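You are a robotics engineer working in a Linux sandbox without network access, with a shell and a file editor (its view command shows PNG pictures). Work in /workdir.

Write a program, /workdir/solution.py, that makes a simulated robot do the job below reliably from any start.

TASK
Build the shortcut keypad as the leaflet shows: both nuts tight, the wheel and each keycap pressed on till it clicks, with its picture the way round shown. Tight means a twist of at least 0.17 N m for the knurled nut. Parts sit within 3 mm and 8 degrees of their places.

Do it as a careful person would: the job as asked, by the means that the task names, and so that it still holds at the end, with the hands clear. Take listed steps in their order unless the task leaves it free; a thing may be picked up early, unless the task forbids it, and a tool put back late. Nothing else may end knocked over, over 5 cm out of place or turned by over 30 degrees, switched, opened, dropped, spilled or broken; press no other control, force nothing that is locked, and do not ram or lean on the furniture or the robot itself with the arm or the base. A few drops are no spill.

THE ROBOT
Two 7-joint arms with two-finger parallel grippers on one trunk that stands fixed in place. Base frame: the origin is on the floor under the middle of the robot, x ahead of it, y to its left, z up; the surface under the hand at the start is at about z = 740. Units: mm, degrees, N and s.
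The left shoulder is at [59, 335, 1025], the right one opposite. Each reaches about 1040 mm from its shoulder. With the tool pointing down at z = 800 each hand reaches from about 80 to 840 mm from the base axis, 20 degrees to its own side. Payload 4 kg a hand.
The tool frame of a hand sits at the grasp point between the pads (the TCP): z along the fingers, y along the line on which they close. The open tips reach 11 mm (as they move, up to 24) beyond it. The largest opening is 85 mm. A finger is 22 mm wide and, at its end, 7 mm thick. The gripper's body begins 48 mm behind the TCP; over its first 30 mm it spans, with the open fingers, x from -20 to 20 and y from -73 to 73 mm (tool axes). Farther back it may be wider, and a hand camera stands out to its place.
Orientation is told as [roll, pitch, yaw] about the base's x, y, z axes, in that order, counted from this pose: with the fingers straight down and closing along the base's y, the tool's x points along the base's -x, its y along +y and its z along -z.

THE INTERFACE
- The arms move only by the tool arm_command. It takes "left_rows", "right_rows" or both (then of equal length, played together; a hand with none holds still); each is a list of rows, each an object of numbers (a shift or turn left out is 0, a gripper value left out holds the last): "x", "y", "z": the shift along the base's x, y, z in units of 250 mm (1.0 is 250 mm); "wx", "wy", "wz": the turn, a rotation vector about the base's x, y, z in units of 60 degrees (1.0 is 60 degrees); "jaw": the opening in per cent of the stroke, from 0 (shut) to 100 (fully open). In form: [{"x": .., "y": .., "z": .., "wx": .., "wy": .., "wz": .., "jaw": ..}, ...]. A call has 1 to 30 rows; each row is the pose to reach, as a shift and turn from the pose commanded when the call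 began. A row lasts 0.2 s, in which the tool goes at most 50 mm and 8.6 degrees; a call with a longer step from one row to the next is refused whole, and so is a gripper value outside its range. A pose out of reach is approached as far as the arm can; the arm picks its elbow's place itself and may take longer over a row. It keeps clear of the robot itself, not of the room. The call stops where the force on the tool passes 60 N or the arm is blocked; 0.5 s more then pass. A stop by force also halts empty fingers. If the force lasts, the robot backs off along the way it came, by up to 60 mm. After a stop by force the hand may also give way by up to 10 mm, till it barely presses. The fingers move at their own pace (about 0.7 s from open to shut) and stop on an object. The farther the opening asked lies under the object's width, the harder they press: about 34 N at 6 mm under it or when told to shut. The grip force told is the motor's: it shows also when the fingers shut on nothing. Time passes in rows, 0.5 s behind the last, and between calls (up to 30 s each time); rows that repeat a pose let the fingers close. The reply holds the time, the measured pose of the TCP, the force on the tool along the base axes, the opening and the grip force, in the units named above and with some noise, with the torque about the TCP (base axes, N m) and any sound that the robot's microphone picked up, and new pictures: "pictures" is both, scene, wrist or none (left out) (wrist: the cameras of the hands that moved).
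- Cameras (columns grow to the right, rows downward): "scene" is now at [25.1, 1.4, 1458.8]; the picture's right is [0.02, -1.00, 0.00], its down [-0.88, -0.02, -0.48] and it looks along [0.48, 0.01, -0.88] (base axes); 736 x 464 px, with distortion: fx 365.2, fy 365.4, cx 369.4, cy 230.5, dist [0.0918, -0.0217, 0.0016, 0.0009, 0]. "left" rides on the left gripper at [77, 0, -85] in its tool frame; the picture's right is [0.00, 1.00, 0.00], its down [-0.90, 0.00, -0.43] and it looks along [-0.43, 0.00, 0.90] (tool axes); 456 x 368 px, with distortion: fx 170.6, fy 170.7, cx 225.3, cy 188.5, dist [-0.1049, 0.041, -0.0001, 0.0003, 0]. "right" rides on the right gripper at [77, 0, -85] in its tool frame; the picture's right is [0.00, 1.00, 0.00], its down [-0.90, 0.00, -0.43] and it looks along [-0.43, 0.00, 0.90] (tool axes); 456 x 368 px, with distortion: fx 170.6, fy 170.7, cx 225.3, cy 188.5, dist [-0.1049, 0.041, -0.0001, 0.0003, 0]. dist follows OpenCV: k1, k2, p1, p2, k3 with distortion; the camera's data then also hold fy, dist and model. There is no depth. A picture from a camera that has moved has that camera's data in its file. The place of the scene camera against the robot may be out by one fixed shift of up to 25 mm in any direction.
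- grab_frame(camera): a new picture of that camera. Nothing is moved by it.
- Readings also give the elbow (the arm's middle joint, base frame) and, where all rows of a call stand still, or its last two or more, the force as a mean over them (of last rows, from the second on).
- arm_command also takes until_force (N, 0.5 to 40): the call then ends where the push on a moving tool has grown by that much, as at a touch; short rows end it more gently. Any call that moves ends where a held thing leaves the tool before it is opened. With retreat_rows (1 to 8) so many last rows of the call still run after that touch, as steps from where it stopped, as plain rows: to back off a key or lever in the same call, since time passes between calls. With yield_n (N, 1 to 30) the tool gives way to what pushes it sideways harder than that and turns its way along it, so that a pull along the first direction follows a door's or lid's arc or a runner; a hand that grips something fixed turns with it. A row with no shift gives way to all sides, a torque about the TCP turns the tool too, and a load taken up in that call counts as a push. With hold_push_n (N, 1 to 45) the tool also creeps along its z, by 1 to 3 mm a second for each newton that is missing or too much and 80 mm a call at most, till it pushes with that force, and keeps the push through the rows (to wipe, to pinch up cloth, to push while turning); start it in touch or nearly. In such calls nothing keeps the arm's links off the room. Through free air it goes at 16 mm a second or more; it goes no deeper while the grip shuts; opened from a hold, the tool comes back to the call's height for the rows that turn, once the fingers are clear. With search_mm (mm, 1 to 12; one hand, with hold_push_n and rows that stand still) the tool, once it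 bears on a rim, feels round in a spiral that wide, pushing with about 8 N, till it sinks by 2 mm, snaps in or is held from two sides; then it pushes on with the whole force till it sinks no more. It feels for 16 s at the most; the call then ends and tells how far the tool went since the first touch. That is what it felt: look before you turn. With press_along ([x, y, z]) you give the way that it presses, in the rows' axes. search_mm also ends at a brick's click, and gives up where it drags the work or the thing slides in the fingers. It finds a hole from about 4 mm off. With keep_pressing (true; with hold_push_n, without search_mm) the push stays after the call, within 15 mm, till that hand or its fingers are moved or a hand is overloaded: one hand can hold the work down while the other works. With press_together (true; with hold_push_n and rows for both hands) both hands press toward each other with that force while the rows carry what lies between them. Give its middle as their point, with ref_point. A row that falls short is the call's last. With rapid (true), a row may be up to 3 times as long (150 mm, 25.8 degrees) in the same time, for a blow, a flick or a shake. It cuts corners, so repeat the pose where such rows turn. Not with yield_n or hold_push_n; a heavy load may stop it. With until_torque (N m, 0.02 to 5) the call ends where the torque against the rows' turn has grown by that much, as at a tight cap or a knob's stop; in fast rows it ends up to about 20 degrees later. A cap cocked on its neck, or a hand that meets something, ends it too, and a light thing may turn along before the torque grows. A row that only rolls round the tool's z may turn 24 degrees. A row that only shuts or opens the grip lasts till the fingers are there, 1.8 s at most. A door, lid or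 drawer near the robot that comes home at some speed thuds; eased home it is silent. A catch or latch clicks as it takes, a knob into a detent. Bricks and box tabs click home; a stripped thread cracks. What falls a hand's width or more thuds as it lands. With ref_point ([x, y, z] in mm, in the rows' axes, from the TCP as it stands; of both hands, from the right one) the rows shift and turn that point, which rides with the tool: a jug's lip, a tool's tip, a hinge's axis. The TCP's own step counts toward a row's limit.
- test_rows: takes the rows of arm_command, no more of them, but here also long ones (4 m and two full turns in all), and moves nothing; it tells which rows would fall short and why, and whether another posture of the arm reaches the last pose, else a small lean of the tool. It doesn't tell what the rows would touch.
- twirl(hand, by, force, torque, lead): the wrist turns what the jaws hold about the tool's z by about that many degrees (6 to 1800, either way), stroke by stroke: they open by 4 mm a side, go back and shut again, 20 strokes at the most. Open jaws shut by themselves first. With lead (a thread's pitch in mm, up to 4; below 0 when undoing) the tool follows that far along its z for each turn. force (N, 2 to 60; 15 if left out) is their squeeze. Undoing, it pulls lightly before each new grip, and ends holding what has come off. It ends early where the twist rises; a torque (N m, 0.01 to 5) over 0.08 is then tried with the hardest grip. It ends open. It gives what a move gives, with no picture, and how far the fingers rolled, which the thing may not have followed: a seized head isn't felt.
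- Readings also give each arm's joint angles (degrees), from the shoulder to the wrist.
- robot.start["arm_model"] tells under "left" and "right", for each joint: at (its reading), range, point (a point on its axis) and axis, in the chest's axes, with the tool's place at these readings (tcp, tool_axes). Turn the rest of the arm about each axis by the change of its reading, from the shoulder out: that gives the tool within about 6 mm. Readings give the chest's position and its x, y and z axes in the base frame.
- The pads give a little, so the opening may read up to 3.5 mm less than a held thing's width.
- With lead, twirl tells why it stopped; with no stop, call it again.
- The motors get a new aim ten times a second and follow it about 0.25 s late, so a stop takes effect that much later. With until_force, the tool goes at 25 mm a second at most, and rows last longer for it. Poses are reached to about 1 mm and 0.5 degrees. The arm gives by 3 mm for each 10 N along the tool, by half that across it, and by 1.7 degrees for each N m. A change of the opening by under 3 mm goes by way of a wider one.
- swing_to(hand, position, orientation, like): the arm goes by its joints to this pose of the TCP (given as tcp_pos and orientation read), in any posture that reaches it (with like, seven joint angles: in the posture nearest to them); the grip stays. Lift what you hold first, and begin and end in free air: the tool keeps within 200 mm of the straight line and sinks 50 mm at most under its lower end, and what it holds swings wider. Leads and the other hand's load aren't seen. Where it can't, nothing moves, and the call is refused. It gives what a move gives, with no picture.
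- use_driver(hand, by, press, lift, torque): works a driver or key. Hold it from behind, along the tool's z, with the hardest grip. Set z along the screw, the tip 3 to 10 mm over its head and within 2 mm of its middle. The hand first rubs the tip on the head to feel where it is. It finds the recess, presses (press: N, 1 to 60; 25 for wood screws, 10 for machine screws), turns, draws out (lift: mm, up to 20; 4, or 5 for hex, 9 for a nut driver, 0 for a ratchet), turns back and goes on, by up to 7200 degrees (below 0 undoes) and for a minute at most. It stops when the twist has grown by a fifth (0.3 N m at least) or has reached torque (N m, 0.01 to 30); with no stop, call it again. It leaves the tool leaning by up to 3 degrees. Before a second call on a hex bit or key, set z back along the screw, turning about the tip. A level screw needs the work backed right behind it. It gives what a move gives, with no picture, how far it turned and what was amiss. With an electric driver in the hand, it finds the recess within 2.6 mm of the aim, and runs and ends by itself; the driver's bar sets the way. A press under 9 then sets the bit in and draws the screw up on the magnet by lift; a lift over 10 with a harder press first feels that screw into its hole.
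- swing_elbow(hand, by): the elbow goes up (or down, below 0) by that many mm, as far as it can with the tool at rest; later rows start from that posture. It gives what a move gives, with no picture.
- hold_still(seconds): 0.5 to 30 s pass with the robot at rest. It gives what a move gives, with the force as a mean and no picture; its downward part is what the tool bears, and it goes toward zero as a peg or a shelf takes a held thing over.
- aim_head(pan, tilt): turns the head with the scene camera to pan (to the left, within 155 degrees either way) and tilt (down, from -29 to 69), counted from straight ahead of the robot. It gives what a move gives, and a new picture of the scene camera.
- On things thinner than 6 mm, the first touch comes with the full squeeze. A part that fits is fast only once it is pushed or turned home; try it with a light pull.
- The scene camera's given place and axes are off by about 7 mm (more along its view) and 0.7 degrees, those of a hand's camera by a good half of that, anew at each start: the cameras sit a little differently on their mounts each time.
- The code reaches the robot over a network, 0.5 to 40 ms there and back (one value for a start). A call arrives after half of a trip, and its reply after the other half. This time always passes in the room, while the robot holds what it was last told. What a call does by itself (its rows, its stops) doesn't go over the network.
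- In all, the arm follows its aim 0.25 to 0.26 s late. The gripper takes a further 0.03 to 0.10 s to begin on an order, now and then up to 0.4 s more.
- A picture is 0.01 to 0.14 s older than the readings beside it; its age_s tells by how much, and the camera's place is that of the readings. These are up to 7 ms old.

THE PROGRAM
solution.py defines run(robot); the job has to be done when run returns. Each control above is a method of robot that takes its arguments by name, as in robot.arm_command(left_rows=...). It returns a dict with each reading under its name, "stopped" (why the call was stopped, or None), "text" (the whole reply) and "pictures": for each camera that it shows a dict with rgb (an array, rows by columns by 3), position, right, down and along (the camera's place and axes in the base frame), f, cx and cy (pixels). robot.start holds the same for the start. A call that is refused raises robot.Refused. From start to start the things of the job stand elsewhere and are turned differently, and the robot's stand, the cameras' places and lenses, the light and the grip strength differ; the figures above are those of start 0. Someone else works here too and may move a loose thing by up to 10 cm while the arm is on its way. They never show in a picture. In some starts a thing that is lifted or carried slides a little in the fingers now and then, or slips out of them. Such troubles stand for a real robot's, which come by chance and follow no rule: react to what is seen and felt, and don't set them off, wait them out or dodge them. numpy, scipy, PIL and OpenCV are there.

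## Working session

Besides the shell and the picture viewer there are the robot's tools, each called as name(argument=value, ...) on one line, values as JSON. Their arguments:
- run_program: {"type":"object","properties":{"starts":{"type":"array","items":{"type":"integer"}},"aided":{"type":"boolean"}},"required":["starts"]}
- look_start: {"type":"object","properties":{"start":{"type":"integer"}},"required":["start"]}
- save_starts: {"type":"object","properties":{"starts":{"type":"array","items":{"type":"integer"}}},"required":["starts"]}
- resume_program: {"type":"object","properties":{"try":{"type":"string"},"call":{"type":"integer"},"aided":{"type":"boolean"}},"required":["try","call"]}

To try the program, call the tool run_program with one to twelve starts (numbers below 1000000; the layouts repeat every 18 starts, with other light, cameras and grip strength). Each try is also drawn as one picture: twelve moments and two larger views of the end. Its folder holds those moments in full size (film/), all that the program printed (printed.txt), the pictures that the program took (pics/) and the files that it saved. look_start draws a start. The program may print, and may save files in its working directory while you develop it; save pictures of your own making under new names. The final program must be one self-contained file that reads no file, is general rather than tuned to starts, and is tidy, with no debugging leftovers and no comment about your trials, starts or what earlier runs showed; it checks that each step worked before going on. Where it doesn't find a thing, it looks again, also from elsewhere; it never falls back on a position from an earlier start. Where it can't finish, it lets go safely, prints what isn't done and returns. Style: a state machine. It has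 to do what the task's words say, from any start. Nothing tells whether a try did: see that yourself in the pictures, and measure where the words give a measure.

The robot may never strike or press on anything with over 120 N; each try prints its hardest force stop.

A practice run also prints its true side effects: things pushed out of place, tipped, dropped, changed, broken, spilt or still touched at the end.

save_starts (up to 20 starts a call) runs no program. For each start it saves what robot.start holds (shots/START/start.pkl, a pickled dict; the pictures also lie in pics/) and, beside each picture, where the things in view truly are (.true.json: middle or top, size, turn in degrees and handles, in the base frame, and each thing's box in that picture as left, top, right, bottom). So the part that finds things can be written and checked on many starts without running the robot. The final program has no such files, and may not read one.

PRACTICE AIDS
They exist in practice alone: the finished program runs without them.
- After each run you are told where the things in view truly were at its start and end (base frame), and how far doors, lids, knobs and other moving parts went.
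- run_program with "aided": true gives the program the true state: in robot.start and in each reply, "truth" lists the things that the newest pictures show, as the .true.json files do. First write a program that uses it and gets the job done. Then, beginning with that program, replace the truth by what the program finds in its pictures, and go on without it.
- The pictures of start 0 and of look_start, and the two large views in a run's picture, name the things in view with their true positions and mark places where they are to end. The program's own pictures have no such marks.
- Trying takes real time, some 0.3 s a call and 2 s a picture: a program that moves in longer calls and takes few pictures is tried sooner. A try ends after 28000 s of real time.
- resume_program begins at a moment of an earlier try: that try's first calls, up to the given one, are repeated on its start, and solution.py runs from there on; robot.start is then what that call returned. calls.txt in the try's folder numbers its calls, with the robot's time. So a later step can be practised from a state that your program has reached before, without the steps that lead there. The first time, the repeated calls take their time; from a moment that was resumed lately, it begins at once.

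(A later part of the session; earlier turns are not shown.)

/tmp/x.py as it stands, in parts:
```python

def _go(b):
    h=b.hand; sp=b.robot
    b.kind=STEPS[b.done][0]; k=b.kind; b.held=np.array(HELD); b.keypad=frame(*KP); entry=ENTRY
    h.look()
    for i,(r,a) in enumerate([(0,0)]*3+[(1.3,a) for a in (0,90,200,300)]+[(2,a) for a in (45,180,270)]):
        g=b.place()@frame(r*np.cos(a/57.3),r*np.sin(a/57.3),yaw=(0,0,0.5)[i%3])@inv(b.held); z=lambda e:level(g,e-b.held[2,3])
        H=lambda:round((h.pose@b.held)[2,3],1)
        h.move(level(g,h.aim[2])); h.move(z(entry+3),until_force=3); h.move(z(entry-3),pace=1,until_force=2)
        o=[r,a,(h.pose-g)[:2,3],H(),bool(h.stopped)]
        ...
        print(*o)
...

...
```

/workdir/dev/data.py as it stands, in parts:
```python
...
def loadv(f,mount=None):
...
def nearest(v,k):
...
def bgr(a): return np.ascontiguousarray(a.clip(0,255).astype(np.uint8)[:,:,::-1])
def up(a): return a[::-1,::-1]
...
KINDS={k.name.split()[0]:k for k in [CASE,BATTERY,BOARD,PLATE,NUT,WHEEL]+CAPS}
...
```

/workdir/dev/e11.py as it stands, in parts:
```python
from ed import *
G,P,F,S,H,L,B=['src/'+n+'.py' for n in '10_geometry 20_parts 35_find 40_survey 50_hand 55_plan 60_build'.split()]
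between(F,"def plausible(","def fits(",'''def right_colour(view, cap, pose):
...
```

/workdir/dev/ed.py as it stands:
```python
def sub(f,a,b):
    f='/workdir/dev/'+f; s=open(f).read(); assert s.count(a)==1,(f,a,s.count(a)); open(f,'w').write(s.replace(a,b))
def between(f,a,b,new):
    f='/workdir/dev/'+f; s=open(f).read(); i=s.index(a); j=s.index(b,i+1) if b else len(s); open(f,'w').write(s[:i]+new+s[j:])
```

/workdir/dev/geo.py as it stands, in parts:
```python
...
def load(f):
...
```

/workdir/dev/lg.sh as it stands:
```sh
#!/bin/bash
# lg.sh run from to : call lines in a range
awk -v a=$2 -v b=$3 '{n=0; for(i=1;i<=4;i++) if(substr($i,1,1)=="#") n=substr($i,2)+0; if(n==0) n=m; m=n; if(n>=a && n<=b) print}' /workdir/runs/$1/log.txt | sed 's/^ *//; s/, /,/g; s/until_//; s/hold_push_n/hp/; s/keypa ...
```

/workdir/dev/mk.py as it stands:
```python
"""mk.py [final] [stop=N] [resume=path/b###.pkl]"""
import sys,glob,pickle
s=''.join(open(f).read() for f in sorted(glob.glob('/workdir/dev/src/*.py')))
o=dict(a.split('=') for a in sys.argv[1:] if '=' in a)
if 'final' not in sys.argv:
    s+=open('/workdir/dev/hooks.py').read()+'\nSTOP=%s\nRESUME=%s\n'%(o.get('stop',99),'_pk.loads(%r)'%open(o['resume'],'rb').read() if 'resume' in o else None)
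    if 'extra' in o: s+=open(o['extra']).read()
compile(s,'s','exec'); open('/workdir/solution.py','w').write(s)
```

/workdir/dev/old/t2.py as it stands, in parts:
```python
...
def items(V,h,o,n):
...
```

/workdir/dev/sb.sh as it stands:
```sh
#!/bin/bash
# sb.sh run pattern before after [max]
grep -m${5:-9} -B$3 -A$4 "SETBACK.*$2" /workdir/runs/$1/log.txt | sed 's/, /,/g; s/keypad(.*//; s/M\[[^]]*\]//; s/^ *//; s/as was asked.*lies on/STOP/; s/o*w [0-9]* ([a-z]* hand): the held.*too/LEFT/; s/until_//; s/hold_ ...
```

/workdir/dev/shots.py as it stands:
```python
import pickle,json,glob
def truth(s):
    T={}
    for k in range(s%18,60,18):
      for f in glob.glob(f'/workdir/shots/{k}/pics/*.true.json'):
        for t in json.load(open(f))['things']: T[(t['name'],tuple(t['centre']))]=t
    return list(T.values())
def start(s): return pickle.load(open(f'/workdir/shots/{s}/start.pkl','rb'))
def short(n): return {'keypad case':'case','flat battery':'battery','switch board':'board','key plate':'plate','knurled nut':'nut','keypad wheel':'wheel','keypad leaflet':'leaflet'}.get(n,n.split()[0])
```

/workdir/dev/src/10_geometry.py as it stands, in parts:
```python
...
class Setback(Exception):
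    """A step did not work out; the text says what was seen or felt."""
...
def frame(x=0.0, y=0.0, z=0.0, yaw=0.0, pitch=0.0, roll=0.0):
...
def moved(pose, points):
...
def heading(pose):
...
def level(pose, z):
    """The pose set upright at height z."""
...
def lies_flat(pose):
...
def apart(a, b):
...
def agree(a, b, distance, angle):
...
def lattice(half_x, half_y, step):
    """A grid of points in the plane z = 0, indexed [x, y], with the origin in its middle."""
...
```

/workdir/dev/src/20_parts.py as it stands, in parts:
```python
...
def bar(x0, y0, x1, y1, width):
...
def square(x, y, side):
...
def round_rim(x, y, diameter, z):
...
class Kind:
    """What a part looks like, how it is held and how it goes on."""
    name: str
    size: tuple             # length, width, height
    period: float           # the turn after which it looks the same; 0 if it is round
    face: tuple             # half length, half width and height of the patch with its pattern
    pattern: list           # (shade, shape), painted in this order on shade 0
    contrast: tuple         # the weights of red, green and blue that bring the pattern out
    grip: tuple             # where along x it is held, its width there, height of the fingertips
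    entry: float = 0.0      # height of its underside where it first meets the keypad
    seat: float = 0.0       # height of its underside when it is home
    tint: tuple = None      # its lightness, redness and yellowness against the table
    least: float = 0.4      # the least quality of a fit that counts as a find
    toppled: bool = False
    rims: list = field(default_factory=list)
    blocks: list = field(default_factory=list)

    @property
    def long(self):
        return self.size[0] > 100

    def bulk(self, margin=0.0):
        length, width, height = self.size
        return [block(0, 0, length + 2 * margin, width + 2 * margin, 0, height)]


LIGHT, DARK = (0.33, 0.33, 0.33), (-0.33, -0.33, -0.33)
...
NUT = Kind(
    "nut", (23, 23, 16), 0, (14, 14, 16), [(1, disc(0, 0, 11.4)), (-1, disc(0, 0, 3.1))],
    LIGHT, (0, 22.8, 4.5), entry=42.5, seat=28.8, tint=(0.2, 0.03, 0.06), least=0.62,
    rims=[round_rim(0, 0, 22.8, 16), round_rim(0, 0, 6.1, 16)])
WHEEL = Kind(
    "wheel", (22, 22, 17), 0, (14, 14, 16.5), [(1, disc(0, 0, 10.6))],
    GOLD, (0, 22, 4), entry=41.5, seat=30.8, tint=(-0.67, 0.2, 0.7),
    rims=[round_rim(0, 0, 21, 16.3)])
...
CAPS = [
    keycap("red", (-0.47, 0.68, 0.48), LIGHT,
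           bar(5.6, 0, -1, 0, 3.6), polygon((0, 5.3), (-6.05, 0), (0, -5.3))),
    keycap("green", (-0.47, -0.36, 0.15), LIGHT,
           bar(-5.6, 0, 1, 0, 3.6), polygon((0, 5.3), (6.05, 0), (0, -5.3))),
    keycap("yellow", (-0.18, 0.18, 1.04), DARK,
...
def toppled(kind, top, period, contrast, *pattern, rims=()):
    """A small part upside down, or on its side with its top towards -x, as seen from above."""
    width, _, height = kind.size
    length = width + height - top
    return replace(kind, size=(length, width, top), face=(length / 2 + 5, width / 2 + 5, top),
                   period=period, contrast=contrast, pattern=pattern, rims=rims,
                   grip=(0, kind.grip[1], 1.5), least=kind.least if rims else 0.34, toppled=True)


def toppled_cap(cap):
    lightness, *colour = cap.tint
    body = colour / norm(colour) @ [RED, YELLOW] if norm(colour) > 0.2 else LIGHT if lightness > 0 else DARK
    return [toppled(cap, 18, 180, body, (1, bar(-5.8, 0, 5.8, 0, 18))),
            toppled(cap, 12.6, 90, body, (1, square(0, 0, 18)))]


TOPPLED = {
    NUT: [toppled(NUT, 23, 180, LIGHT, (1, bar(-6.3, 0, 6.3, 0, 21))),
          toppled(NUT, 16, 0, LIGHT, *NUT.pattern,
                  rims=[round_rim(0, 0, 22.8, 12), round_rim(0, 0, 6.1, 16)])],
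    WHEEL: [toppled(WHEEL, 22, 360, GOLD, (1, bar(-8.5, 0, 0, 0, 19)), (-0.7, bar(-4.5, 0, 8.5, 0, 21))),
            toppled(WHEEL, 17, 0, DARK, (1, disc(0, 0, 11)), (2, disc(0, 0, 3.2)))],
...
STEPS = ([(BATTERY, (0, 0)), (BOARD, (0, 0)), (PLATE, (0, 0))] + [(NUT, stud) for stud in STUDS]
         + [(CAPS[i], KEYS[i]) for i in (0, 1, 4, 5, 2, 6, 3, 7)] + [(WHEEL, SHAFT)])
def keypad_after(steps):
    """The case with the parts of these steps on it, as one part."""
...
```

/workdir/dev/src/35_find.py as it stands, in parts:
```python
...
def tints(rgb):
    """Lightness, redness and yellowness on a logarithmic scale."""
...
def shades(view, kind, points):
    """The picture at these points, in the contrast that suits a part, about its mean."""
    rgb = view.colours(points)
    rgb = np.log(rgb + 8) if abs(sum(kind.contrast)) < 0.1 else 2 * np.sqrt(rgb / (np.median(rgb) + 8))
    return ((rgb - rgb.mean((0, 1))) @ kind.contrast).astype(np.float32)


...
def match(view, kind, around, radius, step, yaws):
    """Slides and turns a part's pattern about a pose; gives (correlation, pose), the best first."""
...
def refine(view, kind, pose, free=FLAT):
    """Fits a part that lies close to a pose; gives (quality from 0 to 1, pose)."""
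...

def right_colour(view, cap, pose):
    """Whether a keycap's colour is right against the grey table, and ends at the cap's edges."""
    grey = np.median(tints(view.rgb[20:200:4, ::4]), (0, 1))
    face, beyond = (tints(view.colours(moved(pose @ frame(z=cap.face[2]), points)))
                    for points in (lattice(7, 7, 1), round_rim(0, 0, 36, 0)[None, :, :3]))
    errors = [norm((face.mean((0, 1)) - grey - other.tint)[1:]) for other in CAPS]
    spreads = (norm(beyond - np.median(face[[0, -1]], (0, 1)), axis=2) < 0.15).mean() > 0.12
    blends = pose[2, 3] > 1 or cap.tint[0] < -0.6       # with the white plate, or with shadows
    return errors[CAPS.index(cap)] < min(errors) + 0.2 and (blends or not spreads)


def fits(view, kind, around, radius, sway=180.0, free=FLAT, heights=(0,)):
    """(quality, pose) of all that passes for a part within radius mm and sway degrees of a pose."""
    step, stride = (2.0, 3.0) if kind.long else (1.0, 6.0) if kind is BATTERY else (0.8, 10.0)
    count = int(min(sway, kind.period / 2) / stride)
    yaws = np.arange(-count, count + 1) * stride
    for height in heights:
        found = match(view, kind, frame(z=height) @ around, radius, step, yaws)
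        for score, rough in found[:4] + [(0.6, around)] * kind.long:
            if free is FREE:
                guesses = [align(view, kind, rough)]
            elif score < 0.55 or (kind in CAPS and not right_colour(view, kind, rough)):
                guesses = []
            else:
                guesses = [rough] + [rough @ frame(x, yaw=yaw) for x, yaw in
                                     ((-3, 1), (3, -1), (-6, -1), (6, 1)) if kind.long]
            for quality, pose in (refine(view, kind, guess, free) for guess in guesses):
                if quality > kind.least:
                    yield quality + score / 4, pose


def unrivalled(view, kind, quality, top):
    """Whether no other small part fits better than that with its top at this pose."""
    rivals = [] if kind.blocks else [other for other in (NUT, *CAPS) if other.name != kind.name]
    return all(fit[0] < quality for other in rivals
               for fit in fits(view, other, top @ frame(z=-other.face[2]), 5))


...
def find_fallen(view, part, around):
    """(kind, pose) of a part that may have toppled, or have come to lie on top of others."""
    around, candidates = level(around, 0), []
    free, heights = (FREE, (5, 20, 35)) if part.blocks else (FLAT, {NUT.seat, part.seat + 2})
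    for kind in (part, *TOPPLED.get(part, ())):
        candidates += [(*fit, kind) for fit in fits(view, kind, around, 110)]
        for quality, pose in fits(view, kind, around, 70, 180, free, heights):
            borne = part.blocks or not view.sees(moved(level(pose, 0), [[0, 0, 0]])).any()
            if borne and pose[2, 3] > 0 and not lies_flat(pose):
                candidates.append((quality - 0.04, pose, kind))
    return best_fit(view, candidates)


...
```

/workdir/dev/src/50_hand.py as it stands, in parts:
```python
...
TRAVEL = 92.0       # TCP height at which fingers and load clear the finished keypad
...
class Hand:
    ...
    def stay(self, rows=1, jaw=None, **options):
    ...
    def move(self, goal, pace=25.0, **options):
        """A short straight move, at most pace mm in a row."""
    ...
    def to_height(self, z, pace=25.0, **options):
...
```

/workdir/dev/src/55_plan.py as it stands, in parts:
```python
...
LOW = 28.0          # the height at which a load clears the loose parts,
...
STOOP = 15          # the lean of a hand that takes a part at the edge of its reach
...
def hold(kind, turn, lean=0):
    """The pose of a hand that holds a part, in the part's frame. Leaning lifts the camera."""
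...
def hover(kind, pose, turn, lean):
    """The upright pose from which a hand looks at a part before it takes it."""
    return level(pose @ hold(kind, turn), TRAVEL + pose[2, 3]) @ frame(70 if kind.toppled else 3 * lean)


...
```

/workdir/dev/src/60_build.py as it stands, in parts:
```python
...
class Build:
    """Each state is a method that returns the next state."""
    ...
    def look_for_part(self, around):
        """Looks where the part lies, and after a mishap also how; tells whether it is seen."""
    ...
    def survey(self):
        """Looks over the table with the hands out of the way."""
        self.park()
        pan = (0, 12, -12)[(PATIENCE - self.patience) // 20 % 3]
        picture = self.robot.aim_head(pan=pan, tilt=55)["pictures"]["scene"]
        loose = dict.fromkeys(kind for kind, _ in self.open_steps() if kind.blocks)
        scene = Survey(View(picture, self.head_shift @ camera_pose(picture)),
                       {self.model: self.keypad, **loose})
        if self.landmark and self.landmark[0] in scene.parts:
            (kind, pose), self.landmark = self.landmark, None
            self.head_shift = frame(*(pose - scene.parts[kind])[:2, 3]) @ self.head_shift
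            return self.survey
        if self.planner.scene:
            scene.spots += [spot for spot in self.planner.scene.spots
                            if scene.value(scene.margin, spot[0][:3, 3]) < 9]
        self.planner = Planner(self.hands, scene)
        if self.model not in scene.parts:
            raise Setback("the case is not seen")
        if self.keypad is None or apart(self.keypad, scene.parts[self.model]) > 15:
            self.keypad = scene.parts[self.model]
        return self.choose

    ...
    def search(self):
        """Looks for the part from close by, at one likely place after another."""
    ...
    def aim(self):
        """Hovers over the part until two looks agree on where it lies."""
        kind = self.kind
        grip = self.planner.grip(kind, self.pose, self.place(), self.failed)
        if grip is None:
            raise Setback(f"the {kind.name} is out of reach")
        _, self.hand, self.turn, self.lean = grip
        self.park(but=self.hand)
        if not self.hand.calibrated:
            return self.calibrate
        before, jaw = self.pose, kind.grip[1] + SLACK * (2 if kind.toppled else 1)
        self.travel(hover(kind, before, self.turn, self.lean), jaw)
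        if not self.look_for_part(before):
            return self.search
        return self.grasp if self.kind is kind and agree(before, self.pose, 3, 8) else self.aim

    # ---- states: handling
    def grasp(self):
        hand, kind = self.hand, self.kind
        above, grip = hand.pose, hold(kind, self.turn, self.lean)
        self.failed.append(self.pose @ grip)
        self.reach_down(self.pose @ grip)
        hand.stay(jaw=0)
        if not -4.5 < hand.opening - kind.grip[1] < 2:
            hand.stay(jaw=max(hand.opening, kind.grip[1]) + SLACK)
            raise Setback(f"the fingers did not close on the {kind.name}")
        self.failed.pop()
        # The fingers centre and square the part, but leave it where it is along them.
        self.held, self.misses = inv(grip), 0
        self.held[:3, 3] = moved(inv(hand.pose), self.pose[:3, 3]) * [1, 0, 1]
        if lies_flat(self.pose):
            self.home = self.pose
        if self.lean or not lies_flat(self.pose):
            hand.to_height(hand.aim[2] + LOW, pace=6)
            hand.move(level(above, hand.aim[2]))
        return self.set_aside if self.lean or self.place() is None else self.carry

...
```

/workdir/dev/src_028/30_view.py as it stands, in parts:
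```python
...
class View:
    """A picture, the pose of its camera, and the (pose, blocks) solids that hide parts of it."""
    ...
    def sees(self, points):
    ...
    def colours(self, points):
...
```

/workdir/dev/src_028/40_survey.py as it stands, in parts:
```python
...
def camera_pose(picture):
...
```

```bash
cd /workdir/dev; cat > e12.py <<'E'
from ed import *
G,P,F,S,H,L,B=['src/'+n+'.py' for n in '10_geometry 20_parts 35_find 40_survey 50_hand 55_plan 60_build'.split()]
sub(F,"np.median(face[[0, -1]], (0, 1))","np.median(face[:, [0, -1]], (0, 1))")
sub(F,"    errors = [norm((face.mean((0, 1)) - grey - other.tint)[1:]) for other in CAPS]\n","    errors = [norm((face.mean((0, 1)) - grey - other.tint)[1:]) for other in (cap, *CAPS)]\n")
sub(F,"errors[CAPS.index(cap)] <","errors[0] <")
sub(F,"(kind in CAPS and not right_colour",'("keycap" in kind.name and not right_colour')
sub(F,'''    rivals = [] if kind.blocks else [other for other in (NUT, *CAPS) if other.name != kind.name]
    return all(fit[0] < quality for other in rivals
''','''    rivals = [] if kind.blocks else CAPS + [WHEEL] * kind.toppled
    return all(fit[0] < quality for other in rivals if other.name != kind.name
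''')
sub(F,'''        candidates += [(*fit, kind) for fit in fits(view, kind, around, 110)]
''','''        doubt = 0.05 * kind.toppled
        candidates += [(quality - doubt, pose, kind) for quality, pose in fits(view, kind, around, 110)]
''')
sub(F,"quality - 0.04, pose, kind","quality - doubt - 0.04, pose, kind")
sub(L,'''    return level(pose @ hold(kind, turn), TRAVEL + pose[2, 3]) @ frame(70 if kind.toppled else 3 * lean)''','''    overhead = kind.toppled and not kind.rims       # an outline is seen best from straight above
    return level(pose @ hold(kind, turn), TRAVEL + pose[2, 3]) @ frame(70 if overhead else 3 * max(lean, 0))''')
E
python3 e12.py; python3 ttop.py '031*' | cut -c1-90; cat > x3.py <<'E'

# own drops: each small part is let fall once, over bare table
_rng=np.random.default_rng(SEED); _dropped=[]
_carry=Build.carry
def carry(b):
    if b.kind.blocks or b.step in _dropped or not b.hand.holding: return _carry(b)
    _dropped.append(b.step); h=b.hand
    h.to_height(65); up=h.pose
    h.move(up@frame(pitch=_rng.uniform(25,45),roll=_rng.uniform(-15,15)))
    h.stay(jaw=40); h.move(up)
    t=[t for t in b.robot.last['truth'] if b.kind.name.split()[0] in t['name']]
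    print('drop',b.kind.name,[(x['tilt'],int(norm(np.array(x['centre'][:2])-h.pose[:2,3]))) for x in t])
    raise Setback('drop')
Build.carry=carry
E
sed 's/SEED/1/' x3.py > /tmp/x.py; python3 mk.py extra=/tmp/x.py
```

```text
030 green   90 off  34 90 (array([-0.16, -0.76,  0.  ]), 0) 2.2s
033 green   90 off  76 180 (array([-0.68,  0.29,  0.  ]), 1) 2.1s
052 green  180 off  35 180 (array([-0.37,  0.27,  0.  ]), 0) 2.0s
055 green  180 off  76 180 (array([-1.75,  0.28,  0.  ]), 0) 2.1s
074 green   90 off  38 90 (array([-0.52,  1.  ,  0.  ]), 0) 2.1s
077 green   90 off  78 180 (array([0.28, 0.49, 0.  ]), -1) 2.3s
126 wheel   90 off  38 90 (array([-2.25, -1.53,  0.  ]), 178) 4.5s
129 wheel   90 off  76 180 (array([-9.35,  2.09,  0.  ]), 0) 4.7s
148 wheel  180 off  36 None  3.3s
151 wheel  180 off  74 None  4.9s
170 wheel   90 off  35 0 (array([ 81.24, -93.79,   0.  ]), 0) 4.6s
173 wheel   90 off  78 0 (array([-54.01, -48.71,   0.  ]), 0) 5.4s
222 nut     90 off  37 None  2.5s
226 nut     90 off  76 90 (array([ 0.88, -0.38,  0.  ]), -2) 2.9s
245 nut    180 off  35 180 (array([-0.43,  0.32,  0.  ]), 0) 2.6s
248 nut    180 off  76 180 (array([-0.32,  0.36,  0.  ]), 0) 4.0s
267 nut     90 off  38 None  2.9s
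271 nut     90 off  79 90 (array([-2.22, -1.51,  0.  ]), -9) 3.3s
320 white   90 off  41 90 (array([-0.45, -0.42,  0.  ]), 1) 4.5s
324 white   90 off  79 90 (array([-0.5 , -0.22,  0.  ]), 0) 4.5s
343 white  180 off  35 180 (array([-0.02, -0.15,  0.  ]), 0) 5.9s
347 white  180 off  78 0 (array([-70.12, -66.89,  34.6 ]), -134) 5.7s
366 white   90 off  33 90 (array([ 0.3 , -0.01,  0.  ]), 0) 4.4s
370 white   90 off  75 90 (array([0.75, 0.31, 0.  ]), -2) 3.9s
420 black   90 off  35 180 (array([3.13, 0.99, 0.  ]), 2) 4.8s
424 black   90 off  77 90 (array([11.46, -0.1 ,  0.  ]), 1) 4.7s
443 black  180 off  35 180 (array([1.43, 0.82, 0.  ]), 1) 4.4s
447 black  180 off  76 90 (array([15.15, -1.42,  0.  ]), -6) 6.1s
466 black   90 off  33 180 (array([3.97, 0.39, 0.  ]), 1) 4.7s
470 black   90 off  78 90 (array([10.74, -0.9 ,  0.  ]), 2) 4.3s
```

run_program(starts=[22,34], aided=true)

```text
start 22: the program ran to its end; ended at 1968 s after 1035 calls; force stops 0; side effects: none; picture: runs/032_start22/film.png
truly, at the start (base frame, mm): keypad case middle [508.0, -63.0, 761.0], turned 153.0 degrees; flat battery middle [338.0, -31.0, 746.0], turned 50.0 degrees; switch board middle [289.0, 129.0, 751.0], turned 89.0 degrees; key plate middle [459.0, 164.0, 744.0], turned -84.0 degrees; knurled nut middle [263.0, 283.0, 748.0], turned 54.0 degrees; knurled nut middle [359.0, 167.0, 748.0], turned 55.0 degrees; red keycap middle [506.0, -273.0, 746.0], turned 99.0 degrees; green keycap middle [444.0, -220.0, 746.0], turned -142.0 degrees; yellow keycap middle [381.0, 58.0, 746.0], turned 81.0 degrees; blue keycap middle [318.0, -265.0, 746.0], turned 115.0 degrees; white keycap middle [581.0, -240.0, 746.0], turned 82.0 degrees; black keycap middle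 [510.0, -370.0, 746.0], turned 120.0 degrees; orange keycap middle [558.0, 36.0, 746.0], turned -139.0 degrees; purple keycap middle [543.0, -411.0, 746.0], turned -51.0 degrees; keypad wheel middle [366.0, -135.0, 748.0], turned 85.0 degrees; keypad leaflet middle [758.0, -76.0, 873.0], turned -89.0 degrees
truly, at the end (base frame, mm): keypad case middle [509.0, -64.0, 761.0], turned 152.0 degrees; switch board middle [509.0, -64.0, 770.0], turned 152.0 degrees; key plate middle [509.0, -64.0, 765.0], turned 152.0 degrees; knurled nut middle [582.0, -103.0, 777.0], turned -138.0 degrees; knurled nut middle [436.0, -25.0, 777.0], turned 172.0 degrees; red keycap middle [545.0, -103.0, 779.0], turned 151.0 degrees; green keycap middle [524.0, -92.0, 779.0], turned 152.0 degrees; yellow keycap middle [381.0, 58.0, 746.0], turned 81.0 degrees; blue keycap middle [318.0, -265.0, 746.0], turned 115.0 degrees; white keycap middle [561.0, -73.0, 779.0], turned 151.0 degrees; black keycap middle [484.0, -312.0, 746.0], turned -62.0 degrees; orange keycap middle [558.0, 36.0, 746.0], turned -139.0 degrees; purple keycap middle [543.0, -411.0, 746.0], turned -51.0 degrees; keypad wheel middle [366.0, -135.0, 748.0], turned 85.0 degrees; lid middle [650.0, 570.0, 908.0], turned -95.0 degrees; putty eraser middle [398.0, -610.0, 749.0], turned -98.0 degrees
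drop nut [(0, 22), (0, 170)]
setback: drop
drop nut [(0, 349), (0, 18)]
setback: drop
drop red keycap [(0, 63)]
setback: drop
drop green keycap [(0, 91)]
setback: drop
drop white keycap [(117, 69)]
setback: drop
drop black keycap [(180, 63)]
setback: drop
setback: the black keycap is not found
setback: the black keycap is not found
setback: the black keycap is not found
setback: the black keycap is not found
setback: the fingers did not close on the black keycap
setback: the fingers did not close on the black keycap
not done: black keycap, yellow keycap, orange keycap, blue keycap, purple keycap, wheel

start 34: the program ran to its end; ended at 2044 s after 1151 calls; force stops 0; side effects: none; picture: runs/032_start34/film.png
truly, at the start (base frame, mm): keypad case middle [446.0, 49.0, 761.0], turned -91.0 degrees; flat battery middle [364.0, -10.0, 746.0], turned 52.0 degrees; switch board middle [396.0, 277.0, 751.0], turned -112.0 degrees; key plate middle [567.0, 323.0, 744.0], turned -75.0 degrees; knurled nut middle [262.0, 153.0, 748.0], turned -132.0 degrees; knurled nut middle [255.0, 207.0, 748.0], turned -27.0 degrees; red keycap middle [348.0, -98.0, 746.0], turned -47.0 degrees; green keycap middle [395.0, -78.0, 746.0], turned -176.0 degrees; yellow keycap middle [422.0, -277.0, 746.0], turned -8.0 degrees; blue keycap middle [326.0, -236.0, 746.0], turned -2.0 degrees; white keycap middle [321.0, 55.0, 746.0], turned 26.0 degrees; black keycap middle [509.0, 32.0, 746.0], turned 14.0 degrees; orange keycap middle [560.0, -137.0, 746.0], turned 87.0 degrees; purple keycap middle [271.0, 49.0, 746.0], turned -135.0 degrees; keypad wheel middle [509.0, -152.0, 748.0], turned 164.0 degrees; keypad leaflet middle [742.0, 113.0, 873.0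], turned -90.0 degrees
truly, at the end (base frame, mm): keypad case middle [459.0, 48.0, 761.0], turned -85.0 degrees; switch board middle [459.0, 48.0, 770.0], turned -85.0 degrees; key plate middle [459.0, 48.0, 765.0], turned -85.0 degrees; knurled nut middle [451.0, 131.0, 777.0], turned 174.0 degrees; knurled nut middle [466.0, -34.0, 777.0], turned -145.0 degrees; red keycap middle [471.0, 99.0, 779.0], turned -85.0 degrees; green keycap middle [473.0, 76.0, 779.0], turned -85.0 degrees; yellow keycap middle [475.0, 53.0, 779.0], turned -85.0 degrees; blue keycap middle [477.0, 30.0, 779.0], turned -85.0 degrees; white keycap middle [438.0, 96.0, 779.0], turned -85.0 degrees; black keycap middle [440.0, 73.0, 779.0], turned -85.0 degrees; orange keycap middle [441.0, 50.0, 779.0], turned -85.0 degrees; purple keycap middle [443.0, 27.0, 779.0], turned -85.0 degrees; keypad wheel middle [463.0, -1.0, 779.0], turned 144.0 degrees; putty eraser middle [398.0, -510.0, 749.0], turned -98.0 degrees; pastels middle [498.0, -500.0, 750.0], turned -84.0 degrees
setback: the fingers did not close on the battery
setback: the part slipped out of the fingers
drop nut [(0, 20), (0, 54)]
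setback: drop
drop nut [(0, 205), (0, 20)]
setback: drop
drop red keycap [(117, 64)]
setback: drop
drop green keycap [(180, 109)]
setback: drop
drop white keycap [(180, 56)]
setback: drop
drop black keycap [(0, 93)]
setback: drop
drop yellow keycap [(90, 52)]
setback: drop
drop orange keycap [(90, 62)]
setback: drop
drop blue keycap [(90, 56)]
setback: drop
setback: the keypad is not where it was
setback: the keypad is not where it was
drop purple keycap [(0, 22)]
setback: drop
drop wheel [(0, 21)]
setback: drop
the keypad is built
```

```bash
cd /workdir/dev; python3 - <<'E'
import re
last=None
for l in open('/workdir/runs/032_start34/log.txt'):
    m=re.search(r'keypad\((\S+) (\S+) \S+ y(\S+)\)',l)
    if m:
        k=[float(x) for x in m.groups()]
        if last and max(abs(a-b) for a,b in zip(k,last))>2.5: print(l[:150].rstrip())
        last=k
    if 'SETBACK the keypad' in l: print(l.rstrip())
E
grep -v '^ *#' ../runs/032_start22/log.txt | grep "done=8\|SETB" | grep -v "partNone" | sed 's/keypad(.*//' | tail -50 | cut -c1-110
```

```text
SURVEY done=0 #18 t38 battery left turn=0 part(349.9 -7.9 0.0 y51.0) keypad(448.2 54.3 0.0 y89.0) cpu2.3
CARRY done=0 #64 t123 battery right turn=0 part(274.4 -37.8 0.0 y37.9) keypad(445.5 48.9 0.0 y88.7) cpu0.7
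LAY_DOWN done=0 #69 t130 battery right turn=0 part(274.4 -37.8 0.0 y37.9) keypad(445.5 48.9 0.0 y-91.3) cpu0.0
SETBACK the keypad is not where it was
SETBACK the keypad is not where it was
CARRY done=11 #1041 t1882 blue keycap left turn=180 part(373.7 -68.8 0.0 y-60.0) keypad(458.3 48.0 0.0 y-85.5) cpu0.8
SETBACK drop
SETBACK drop
SETBACK drop
SETBACK drop
SETBACK drop
CHECK done=8 #586 t1040 white keycap left turn=0 part(487.6 46.3 0.0 y-28.5) 
SURVEY done=8 #588 t1048 white keycap left turn=0 part(487.6 46.3 0.0 y-28.5) 
SEARCH done=8 #591 t1052 black keycap right turn=0 part(510.0 -369.8 0.0 y118.5) 
AIM done=8 #594 t1054 black keycap right turn=180 part(510.0 -369.8 0.0 y120.0) 
GRASP done=8 #598 t1060 black keycap right turn=180 part(510.0 -369.8 0.0 y120.0) 
SETBACK drop
CARRY done=8 #602 t1066 black keycap right turn=180 part(510.0 -369.8 0.0 y120.0) 
RECOVER done=8 #603 t1066 black keycap right turn=180 part(510.0 -369.8 0.0 y120.0) 
SURVEY done=8 #606 t1070 black keycap right turn=180 part(510.0 -369.8 0.0 y120.0) 
SEARCH done=8 #621 t1093 black keycap right turn=180 part(378.2 -120.2 0.0 y39.0) 
SEARCH done=8 #638 t1144 black keycap right turn=0 part(363.5 -118.0 0.0 y-81.5) 
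SETBACK the black keycap is not found
SEARCH done=8 #714 t1284 black keycap right turn=0 part(378.7 -119.8 0.0 y39.0) 
SEARCH done=8 #731 t1331 black keycap right turn=0 part(363.5 -118.0 0.0 y-81.5) 
SETBACK the black keycap is not found
SEARCH done=8 #807 t1475 black keycap right turn=0 part(378.3 -120.4 0.0 y39.0) 
SEARCH done=8 #824 t1525 black keycap right turn=0 part(364.2 -118.1 0.0 y-84.5) 
SETBACK the black keycap is not found
SEARCH done=8 #900 t1664 black keycap right turn=0 part(378.3 -120.4 0.0 y39.0) 
SEARCH done=8 #917 t1712 black keycap right turn=0 part(363.7 -118.0 0.0 y-83.0) 
SETBACK the black keycap is not found
SEARCH done=8 #993 t1851 black keycap right turn=0 part(485.6 -60.8 28.8 y61.5) 
AIM done=8 #997 t1866 black keycap left turn=0 part(498.9 -43.0 28.8 y61.5) 
AIM done=8 #1000 t1875 black keycap left turn=0 part(499.7 -40.9 28.8 y61.5) 
SETBACK the fingers did not close on the black keycap
GRASP done=8 #1005 t1889 black keycap left turn=0 part(499.7 -40.9 28.8 y61.5) 
RECOVER done=8 #1006 t1890 black keycap left turn=0 part(499.7 -40.9 28.8 y61.5) 
SURVEY done=8 #1010 t1897 black keycap left turn=0 part(499.7 -40.9 28.8 y61.5) 
SEARCH done=8 #1013 t1902 black keycap right turn=0 part(482.7 -65.2 28.8 y61.5) 
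AIM done=8 #1017 t1916 black keycap left turn=0 part(497.7 -43.0 28.8 y63.0) 
AIM done=8 #1020 t1924 black keycap left turn=0 part(517.9 -50.9 28.8 y61.5) 
AIM done=8 #1023 t1935 black keycap left turn=0 part(501.2 -41.4 28.8 y61.5) 
AIM done=8 #1026 t1945 black keycap left turn=0 part(499.8 -40.3 28.8 y61.5) 
SETBACK the fingers did not close on the black keycap
GRASP done=8 #1031 t1960 black keycap left turn=0 part(499.8 -40.3 28.8 y61.5) 
```

```bash
cd /workdir/dev; ./sb.sh 032_start34 "keypad is not" 7 0 2; cat > t.py <<'E'
from data import *
ims=[]
fs=sorted(glob.glob('/workdir/runs/032_start22/v60[7-9]*.pkl')+glob.glob('/workdir/runs/032_start22/v61[0-3]*.pkl'))
for f in fs:
    v=loadv(f); ims.append(bgr(v.rgb))
    for kk in TOPPLED[KINDS['black']]:
        print(f[-20:],[(round(float(s),2),round(float(refine(v,kk,p)[0]),2),right_colour(v,kk,p),p[:2,3]) for s,p in match(v,kk,frame(484,-312),20,.8,range(0,180,10))[:2]])
last=None
for f in sorted(glob.glob('/workdir/runs/032_start34/v*.pkl'),key=lambda f:int(f.split('/v')[-1].split('_')[0])):
    q=pickle.load(open(f,'rb')); c=[(t['centre'],t['yaw']) for t in q['truth'] if 'case' in t['name']]
    if c and last and norm(np.array(c[0][0])-last[0])>2: print(lf[-18:],last,'->',f[-18:],c)
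    if c: last=c[0]; lf=f
cv2.imwrite('/tmp/a.png',np.hstack(ims))
E
python3 t.py
```

```text
#981 t1776 r n4 force=3 -> 373.3 -69.5 25.4 y-60.0 w27.1 F[0.8,0.2,-1.2] 
#982 t1778 r n1 jaw=0 -> 372.8 -69.4 25.2 y-59.9 w17.9 F[-0.4,-0.2,-0.2] | blue [ 0.2 0.4 -19.2] y-60 tilt0 g41
GRASP done=11 #982 t1778 blue keycap right turn=0 part(374.1 -69.3 0.0 y-60.0) 
#983 t1779 r n4 -> 374.2 -68.0 53.4 y-59.9 w17.9 F[-0.4,0.0,-0.2] | blue [ -0.2 0. -19.4] y-60 tilt0 g41
#984 t1782 r n15 -> 506.0 0.9 53.2 y-91.7 w17.9 F[1.1,-0.1,-0.6] | blue [ 0. 0.1 -19.2] y-92 tilt1 g41
#985 t1783 r n1 -> 505.8 -0.0 79.3 y-91.8 w17.9 F[-0.3,-0.7,0.9] | blue [ 0.2 0. -19.3] y-92 tilt1 g41
#986 t1784 r n1 -> 505.8 0.0 78.7 y-91.8 w17.9 F[0.1,-0.7,1.0] | blue [ 0.2 0. -18.7] y-92 tilt1 g41
SETBACK the keypad is not where it was
--
#1008 t1824 r n4 force=3 -> 374.2 -68.7 25.2 y-60.3 w26.9 F[-0.7,-0.7,-0.7] 
#1009 t1825 r n1 jaw=0 -> 374.2 -68.7 25.1 y-60.3 w17.9 F[-0.2,0.5,-0.7] | blue [ -0.2 -0.3 -19.1] y-61 tilt0 g41
GRASP done=11 #1009 t1825 blue keycap right turn=0 part(373.8 -69.1 0.0 y-60.3) 
#1010 t1827 r n4 -> 374.4 -69.0 53.1 y-60.3 w17.9 F[-0.5,0.7,0.0] | blue [ -0.4 0. -19.1] y-61 tilt0 g41
#1011 t1830 r n15 -> 505.0 1.5 53.2 y-91.7 w17.9 F[0.0,-0.1,0.2] | blue [ 0. 0.5 -19.2] y-92 tilt0 g41
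#1012 t1831 r n1 -> 504.0 3.1 77.7 y-91.7 w17.9 F[0.2,-0.1,-0.3] | blue [ 0. -0.1 -18.7] y-92 tilt0 g41
#1013 t1832 r n1 -> 504.2 3.2 77.6 y-91.7 w17.9 F[-0.5,0.7,0.2] | blue [ -0.2 -0.2 -19.6] y-92 tilt0 g41
SETBACK the keypad is not where it was
rt22/v609_search.pkl [(0.64, 0.08, True, array([ 488.8, -312. ]))]
rt22/v609_search.pkl [(0.74, 0.28, True, array([ 487.2, -312.8]))]
rt22/v612_search.pkl [(0.7, 0.19, True, array([ 480.8, -309.6]))]
rt22/v612_search.pkl [(0.77, 0.35, True, array([ 483.2, -309.6]))]
art34/v912_aim.pkl ([448.0, 49.0, 761.0], -92.0) -> 34/v931_search.pkl [([458.0, 49.0, 761.0], -85.0)]
```

View /tmp/a.png

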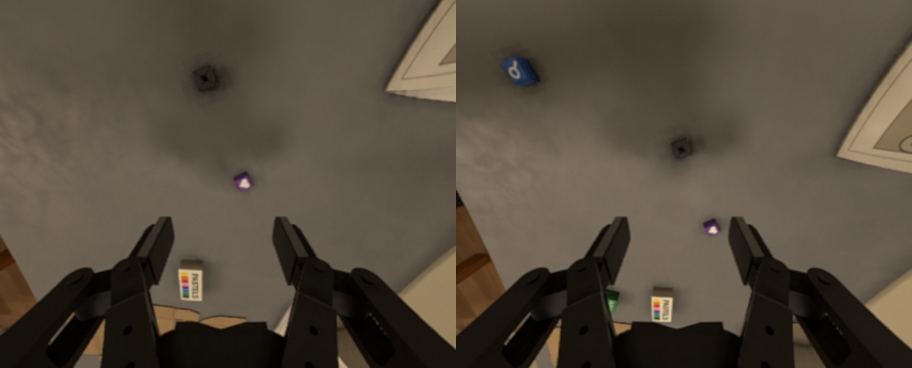

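```bash
cd /workdir/dev; ./lg.sh 032_start34 909 929 150; cat > t.py <<'E'
from data import *
v=loadv('/workdir/runs/032_start34/v987_carry.pkl'); m=keypad_after(STEPS[:11]); k=KINDS['blue']
v.screens.append((v.q['pose']@v.q['held'],k.bulk(1)))
print([(round(float(s),2),round(refine(v,m,p)[0],2),p[:2,3],round(heading(p))) for s,p in match(v,m,v.q['keypad'],110,2,range(-24,25,3))[:4]], refine(v,m,frame(458,48,0,-85.3))[0])
a=loadv('/workdir/runs/032_start34/v912_aim.pkl')
cv2.imwrite('/tmp/a.png',np.hstack([bgr(v.rgb),bgr(a.rgb)]))
E
python3 t.py
```

```text
SEARCH done=11 #909 t1645 blue keycap right turn=0 part(357.8 -4.0 0.0 y-1.5) 
#910 t1649 r n2 jaw=36 -> 428.6 -5.6 92.9 y-1.3 w36.2 F[0.4,-0.1,-0.3] M[0.02,0.0,-0.01] 
#911 t1650 r n1 -> 428.4 -5.9 92.7 y-1.4 w36.2 F[0.0,-0.5,-0.6] M[0.0,0.04,0.01] 
AIM done=11 #912 t1650 blue keycap right turn=0 part(359.0 -4.0 0.0 y-1.5) 
#913 t1655 r n5 -> 321.8 -3.7 69.9 y-1.8 w36.2 F[0.6,-0.4,-0.7] M[-0.02,-0.01,-0.02] 
#914 t1657 r n2 force=3 -> 343.9 -6.0 32.1 y-1.3 w36.2 F[-0.1,0.3,-0.2] M[-0.02,0.02,-0.02] 
#915 t1658 r n4 force=3 -> 347.3 -4.3 27.2 y-1.3 w36.2 F[0.6,-0.2,0.0] M[0.02,0.01,0.01] 
#916 t1660 r n1 jaw=0 -> 347.5 -3.8 27.9 y-1.3 w18.0 F[0.4,-0.2,1.9] M[-0.01,-0.05,-0.02] | blue [ 11.5 -0.2 -18.9] y23 tilt90 g41
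#917 t1661 r n5 -> 348.0 -3.4 55.1 y-1.3 w18.0 F[1.1,0.8,0.5] M[0.0,0.0,-0.01] | blue [ 12. -0.6 -19.1] y148 tilt90 g40
#918 t1663 r n4 -> 427.4 -4.8 55.9 y-1.7 w18.0 F[0.0,0.1,0.6] M[-0.06,0.0,0.01] | blue [ 0.6 -0.2 -22.9] y178 tilt120 g41
GRASP done=11 #918 t1663 blue keycap right turn=0 part(359.0 -4.0 0.0 y-1.5) 
#919 t1664 r n3 -> 427.5 -4.9 79.5 y-1.7 w18.0 F[-0.4,0.6,1.0] M[-0.02,-0.02,-0.01] | blue [ 1.5 -0.1 -22.5] y178 tilt120 g41
#920 t1667 r n13 -> 381.6 -80.7 53.4 y-59.7 w18.0 F[-0.1,-0.7,-0.5] M[0.04,0.0,0.0] | blue [ 0.4 -1.3 -22.4] y120 tilt120 g41
#921 t1669 r n6 -> 382.9 -82.4 55.0 y-59.9 w18.0 F[0.9,0.2,0.8] M[-0.01,0.01,-0.04] | blue [ -7.9 14.4 -15. ] y120 tilt170 g41
#922 t1670 r n2 force=3 -> 382.4 -82.2 29.8 y-60.2 w18.0 F[0.0,0.2,0.1] M[-0.05,-0.01,0.01] | blue [ -8.4 14.2 -15.8] y120 tilt170 g40
#923 t1672 r n8 force=3 -> 382.5 -82.8 24.1 y-60.2 w18.0 F[-0.2,-0.7,0.8] M[0.03,0.04,0.01] STOP | blue [ -8.5 14.8 -15.1] y120 tilt170 g41
#924 t1673 r n1 jaw=27 -> 382.8 -81.8 24.1 y-60.0 w27.2 F[-0.2,-0.2,0.0] M[0.0,-0.01,0.02] 
SET_ASIDE done=11 #924 t1673 blue keycap right turn=0 part(359.0 -4.0 0.0 y-1.5) 
#925 t1674 r n3 -> 382.1 -82.7 91.6 y-60.0 w27.2 F[-0.1,0.6,0.3] M[-0.02,0.01,-0.03] 
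#926 t1676 r n6 -> 382.5 -82.2 92.5 y-60.3 w27.2 F[-0.6,-1.1,0.0] M[0.0,0.02,0.0] 
#927 t1680 r n11 -> 401.8 -419.3 278.5 y-79.6 w27.2 F[0.7,0.3,0.2] M[0.0,-0.01,0.02] 
SURVEY done=11 #928 t1681 blue keycap right turn=0 part(359.0 -4.0 0.0 y-1.5) 
CHOOSE done=11 #928 t1681 blue keycap right turn=0 partNone 
#929 t1685 r n9 jaw=70 -> 406.9 -95.8 118.7 y-40.4 w70.2 F[-0.3,-0.2,-0.3] M[0.01,0.01,0.02] 
[] 0.6712081966793904
```

View /tmp/a.png

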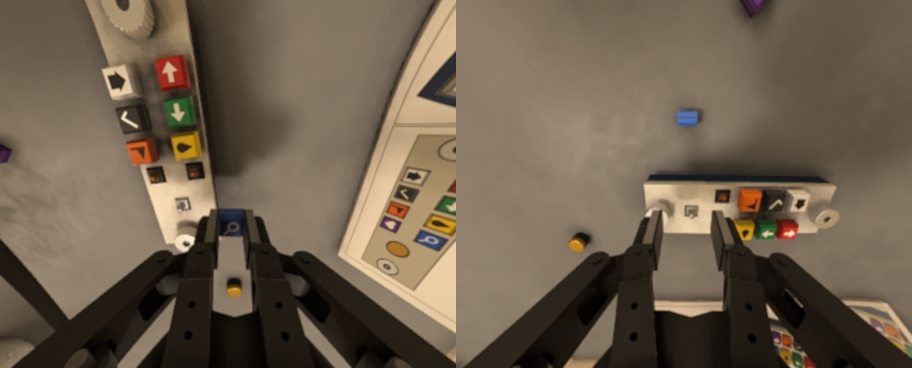

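```bash
cd /workdir/dev; cat > t.py <<'E'
from data import *
def tn(v,k,p):
    grey = np.median(tints(v.rgb[20:200:4, ::4]), (0, 1))
    return tints(v.colours(moved(p@frame(z=k.face[2]),lattice(7,7,1)))).mean((0,1))-grey
for n in('wheel','nut'):
    R=[]
    for f in glob.glob('/workdir/runs/0[23]*/v*_aim.pkl')+glob.glob('/workdir/runs/0[23]*/v*_search.pkl'):
        q=pickle.load(open(f,'rb'))
        if not any(n in t['name'] and t['tilt']<5 and t['centre'][2]<750 for t in q.get('truth') or []): continue
        v=loadv(f); p=nearest(v,n)
        if p[2,3]<1 and apart(p,v.q['pose']@frame(-50))<70: R.append(tn(v,KINDS[n],p))
    print(n,len(R),np.percentile(R,[0,2,50,98,100],axis=0).T)
for f in('148','151'):
    v=loadv(glob.glob('/workdir/runs/031*/v%s*'%f)[0]); k=TOPPLED[WHEEL][1]
    for q,p in fits(v,k,frame(311,30),20):
        print(f,q,p[:2,3],[(o.name,round(float(x[0]),2)) for o in CAPS for x in fits(v,o,p@frame(z=4.4),5)])
E
python3 t.py
```

```text
wheel 108 [[-0.62 -0.6  -0.23  0.77  0.85]
 [-0.12 -0.11  0.26  0.3   0.31]
 [-0.22 -0.    1.22  1.46  1.48]]
nut 132 [[ 0.02  0.08  0.3   0.88  0.96]
 [-0.13 -0.1   0.01  0.03  0.04]
 [-0.21 -0.2   0.03  0.09  0.11]]
148 0.731871771812439 [309.2  31.2] [('white keycap', 0.81)]
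151 0.612671184539795 [308.   29.2] [('white keycap', 0.72)]
```

```bash
cd /workdir/dev; cat > e13.py <<'E'
from ed import *
G,P,F,S,H,L,B=['src/'+n+'.py' for n in '10_geometry 20_parts 35_find 40_survey 50_hand 55_plan 60_build'.split()]
between(F,"def right_colour(","def fits(",'''def right_colour(view, cap, pose, score):
    """Whether a keycap's colour, set against the picture's mostly grey middle, is the right one.

    White says little, so a doubtful white cap must also be lighter than all around it."""
    grey = np.median(tints(view.rgb[20:200:4, ::4]), (0, 1))
    face, beyond = (tints(view.colours(moved(pose @ frame(z=cap.face[2]), points)))
                    for points in (lattice(7, 7, 1), round_rim(0, 0, 36, 0)[None, :, :3]))
    if cap.tint[0] > 0 and score < 0.91 and lies_flat(pose):
        if np.percentile(beyond[..., 0], 88) > np.median(face[:, [0, -1], 0]) - 0.15:
            return False
    errors = [norm((face.mean((0, 1)) - grey - other.tint)[1:]) for other in (cap, *CAPS)]
    return errors[0] < min(errors) + 0.2


''')
sub(F,"right_colour(view, kind, rough))","right_colour(view, kind, rough, score))")
sub(F,"CAPS + [WHEEL] * kind.toppled","CAPS + [WHEEL] * (kind.toppled and kind.tint[2] > 0.3)")
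sub(F,'''            borne = part.blocks or not view.sees(moved(level(pose, 0), [[0, 0, 0]])).any()
            if borne and pose[2, 3] > 0 and not lies_flat(pose):
''','''            borne = not view.sees(moved(level(pose, 0), [[0, 0, 0]])).any()
            distinct = quality > 0.82 or kind.coloured      # the keypad has light and dark squares too
            if pose[2, 3] > 0 and not lies_flat(pose) and (part.blocks or borne and distinct):
''')
sub(F,"if abs(sum(kind.contrast)) < 0.1 else","if kind.coloured else")
sub(P,'''    def bulk(self''','''    @property
    def coloured(self):
        return abs(sum(self.contrast)) < 0.1

    def bulk(self''')
sub(P,'''    return [toppled(cap, 18, 180, body, (1, bar(-5.8, 0, 5.8, 0, 18))),
            toppled(cap, 12.6, 90, body, (1, square(0, 0, 18)))]''','''    socket = (2 if body is DARK else 0.3, square(0, 0, 4.5))
    return [toppled(cap, 18, 180, body, (1, bar(-5.8, 0, 5.8, 0, 18))),
            toppled(cap, 12.6, 90, body, (1, square(0, 0, 18)), socket)]''')
sub(P,"least=kind.least if rims else 0.34, toppled=True)","least=kind.least if rims else 0.2, toppled=True)")
sub(B,'''        if self.lean or not lies_flat(self.pose):
            hand.to_height(hand.aim[2] + LOW, pace=6)
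            hand.move(level(above, hand.aim[2]))
''','''        if self.lean == STOOP:
            hand.to_height(above[2, 3], pace=8)
            hand.move(above)
        elif self.lean or not lies_flat(self.pose):
            hand.to_height(hand.aim[2] + LOW, pace=6)
            hand.move(level(hand.pose, hand.aim[2]))
''')
sub(B,'''        if self.keypad is None or apart(self.keypad, scene.parts[self.model]) > 15:
            self.keypad = scene.parts[self.model]
''','''        seen = scene.parts[self.model]
        if self.keypad is None or not agree(self.keypad, seen, 15, 4):
            self.keypad = seen
''')
sub(B,'''        if not self.look_for_part(before):
            return self.search
''','''        if not self.look_for_part(before):
            self.failed.append(before @ hold(kind, self.turn, self.lean))
            return self.search
''')
E
python3 e13.py; python3 ttop.py '031*' | awk '$5<60' | cut -c1-90; cat > t.py <<'E'
from data import *
R={}
for f in sorted(glob.glob('/workdir/runs/0[23][278]*/s*.pkl')):
    q=pickle.load(open(f,'rb'))
    if q['done'] not in(3,5,9,11,13): continue
    pic=q['pic']; m=keypad_after(STEPS[:q['done']]); v=View(pic,q['shift']@camera_pose(pic))
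    k=q['keypad']; found=match(v,m,k@frame(30,40,0,7),110,4,range(-18,19,6))
    r=max([fit for _,p in found[:3] for fit in match(v,m,p,6,1.5,range(-5,6))],key=lambda a:a[0],default=(0,k))
    R.setdefault(q['done'],[]).append((r[0],apart(r[1],k),abs(heading(inv(k)@r[1]))))
for d,r in sorted(R.items()): print(d,len(r),np.percentile(r,[0,10,50,90,100],axis=0).T.round(2).tolist())
E
python3 t.py; cat tkey.py
```

```text
030 green   90 off  34 90 (array([-0.16, -0.76,  0.  ]), 0) 2.0s
052 green  180 off  35 180 (array([-0.37,  0.27,  0.  ]), 0) 2.0s
074 green   90 off  38 90 (array([-0.52,  1.  ,  0.  ]), 0) 2.0s
126 wheel   90 off  38 90 (array([-2.25, -1.53,  0.  ]), 178) 4.2s
148 wheel  180 off  36 None  3.2s
170 wheel   90 off  35 0 (array([ 81.24, -93.79,   0.  ]), 0) 4.5s
222 nut     90 off  37 90 (array([ 1.43, -2.55,  0.  ]), -2) 2.3s
245 nut    180 off  35 180 (array([-0.43,  0.32,  0.  ]), 0) 2.1s
267 nut     90 off  38 90 (array([-1.17, -3.08,  0.  ]), -3) 2.3s
320 white   90 off  41 90 (array([-0.45, -0.42,  0.  ]), 1) 3.0s
343 white  180 off  35 180 (array([-0.02, -0.15,  0.  ]), 0) 4.2s
366 white   90 off  33 90 (array([ 0.3 , -0.01,  0.  ]), 0) 3.3s
420 black   90 off  35 180 (array([3.53, 0.99, 0.  ]), 2) 3.9s
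443 black  180 off  35 180 (array([1.23, 0.82, 0.  ]), 1) 3.5s
466 black   90 off  33 180 (array([4.37, 0.4 , 0.  ]), 1) 3.8s
3 39 [[0.86, 0.87, 0.9, 0.91, 0.92], [0.18, 0.18, 2.85, 6.88, 9.76], [0.0, 0.0, 0.0, 1.0, 1.0]]
5 23 [[0.82, 0.84, 0.85, 0.87, 0.88], [0.18, 0.18, 1.18, 5.28, 6.65], [0.0, 0.0, 0.0, 1.0, 1.0]]
9 13 [[0.67, 0.68, 0.7, 0.72, 0.73], [0.18, 0.18, 1.35, 2.6, 5.66], [0.0, 0.0, 0.0, 1.0, 2.0]]
11 17 [[0.58, 0.6, 0.61, 0.65, 0.67], [0.18, 0.18, 1.6, 9.55, 9.55], [0.0, 0.0, 1.0, 6.0, 7.0]]
13 11 [[0.51, 0.53, 0.55, 0.61, 0.62], [1.63, 2.09, 2.65, 4.14, 7.35], [0.0, 0.0, 0.0, 1.0, 1.0]]
from data import *
import time
E={}
for r in sys.argv[1:]:
  for f in sorted(glob.glob('/workdir/runs/'+r+'/v*_carry.pkl')):
    v=loadv(f); q=v.q; model=keypad_after(STEPS[:q['done']]); kind=KINDS[q['kind'].split()[0]]
    v.screens.append((q['pose']@q['held'],kind.blocks or kind.bulk(1)))
    top=['case','case','board'][q['done']] if q['done']<3 else 'plate'
    tp=nearest(v,top)
    t=time.time(); fs=sorted(fits(v,model,q['keypad'],110,24),key=lambda a:-a[0]); t=time.time()-t
    if tp is None: print(f,'no truth',len(fs)); continue
    good=[a for a,p in fs if apart(p,tp)<3]; bad=[(round(float(a),2),int(apart(p,tp))) for a,p in fs if apart(p,tp)>=3]
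    e=(inv(tp)@fs[0][1])[:2,3] if fs else None
    if not fs or not good or (bad and bad[0][0]>good[0]-.22) or np.abs(e).max()>.8: print(f[-30:],top,e,np.round(good[:1],2),bad[:3],'%.1fs'%t)
    if fs: E.setdefault(top,[]).append([*e,fs[0][0]])
for k,e in E.items(): e=np.array(e); print(k,len(e),e.mean(0),e.std(0),np.abs(e).max(0),e.min(0)[2])
```

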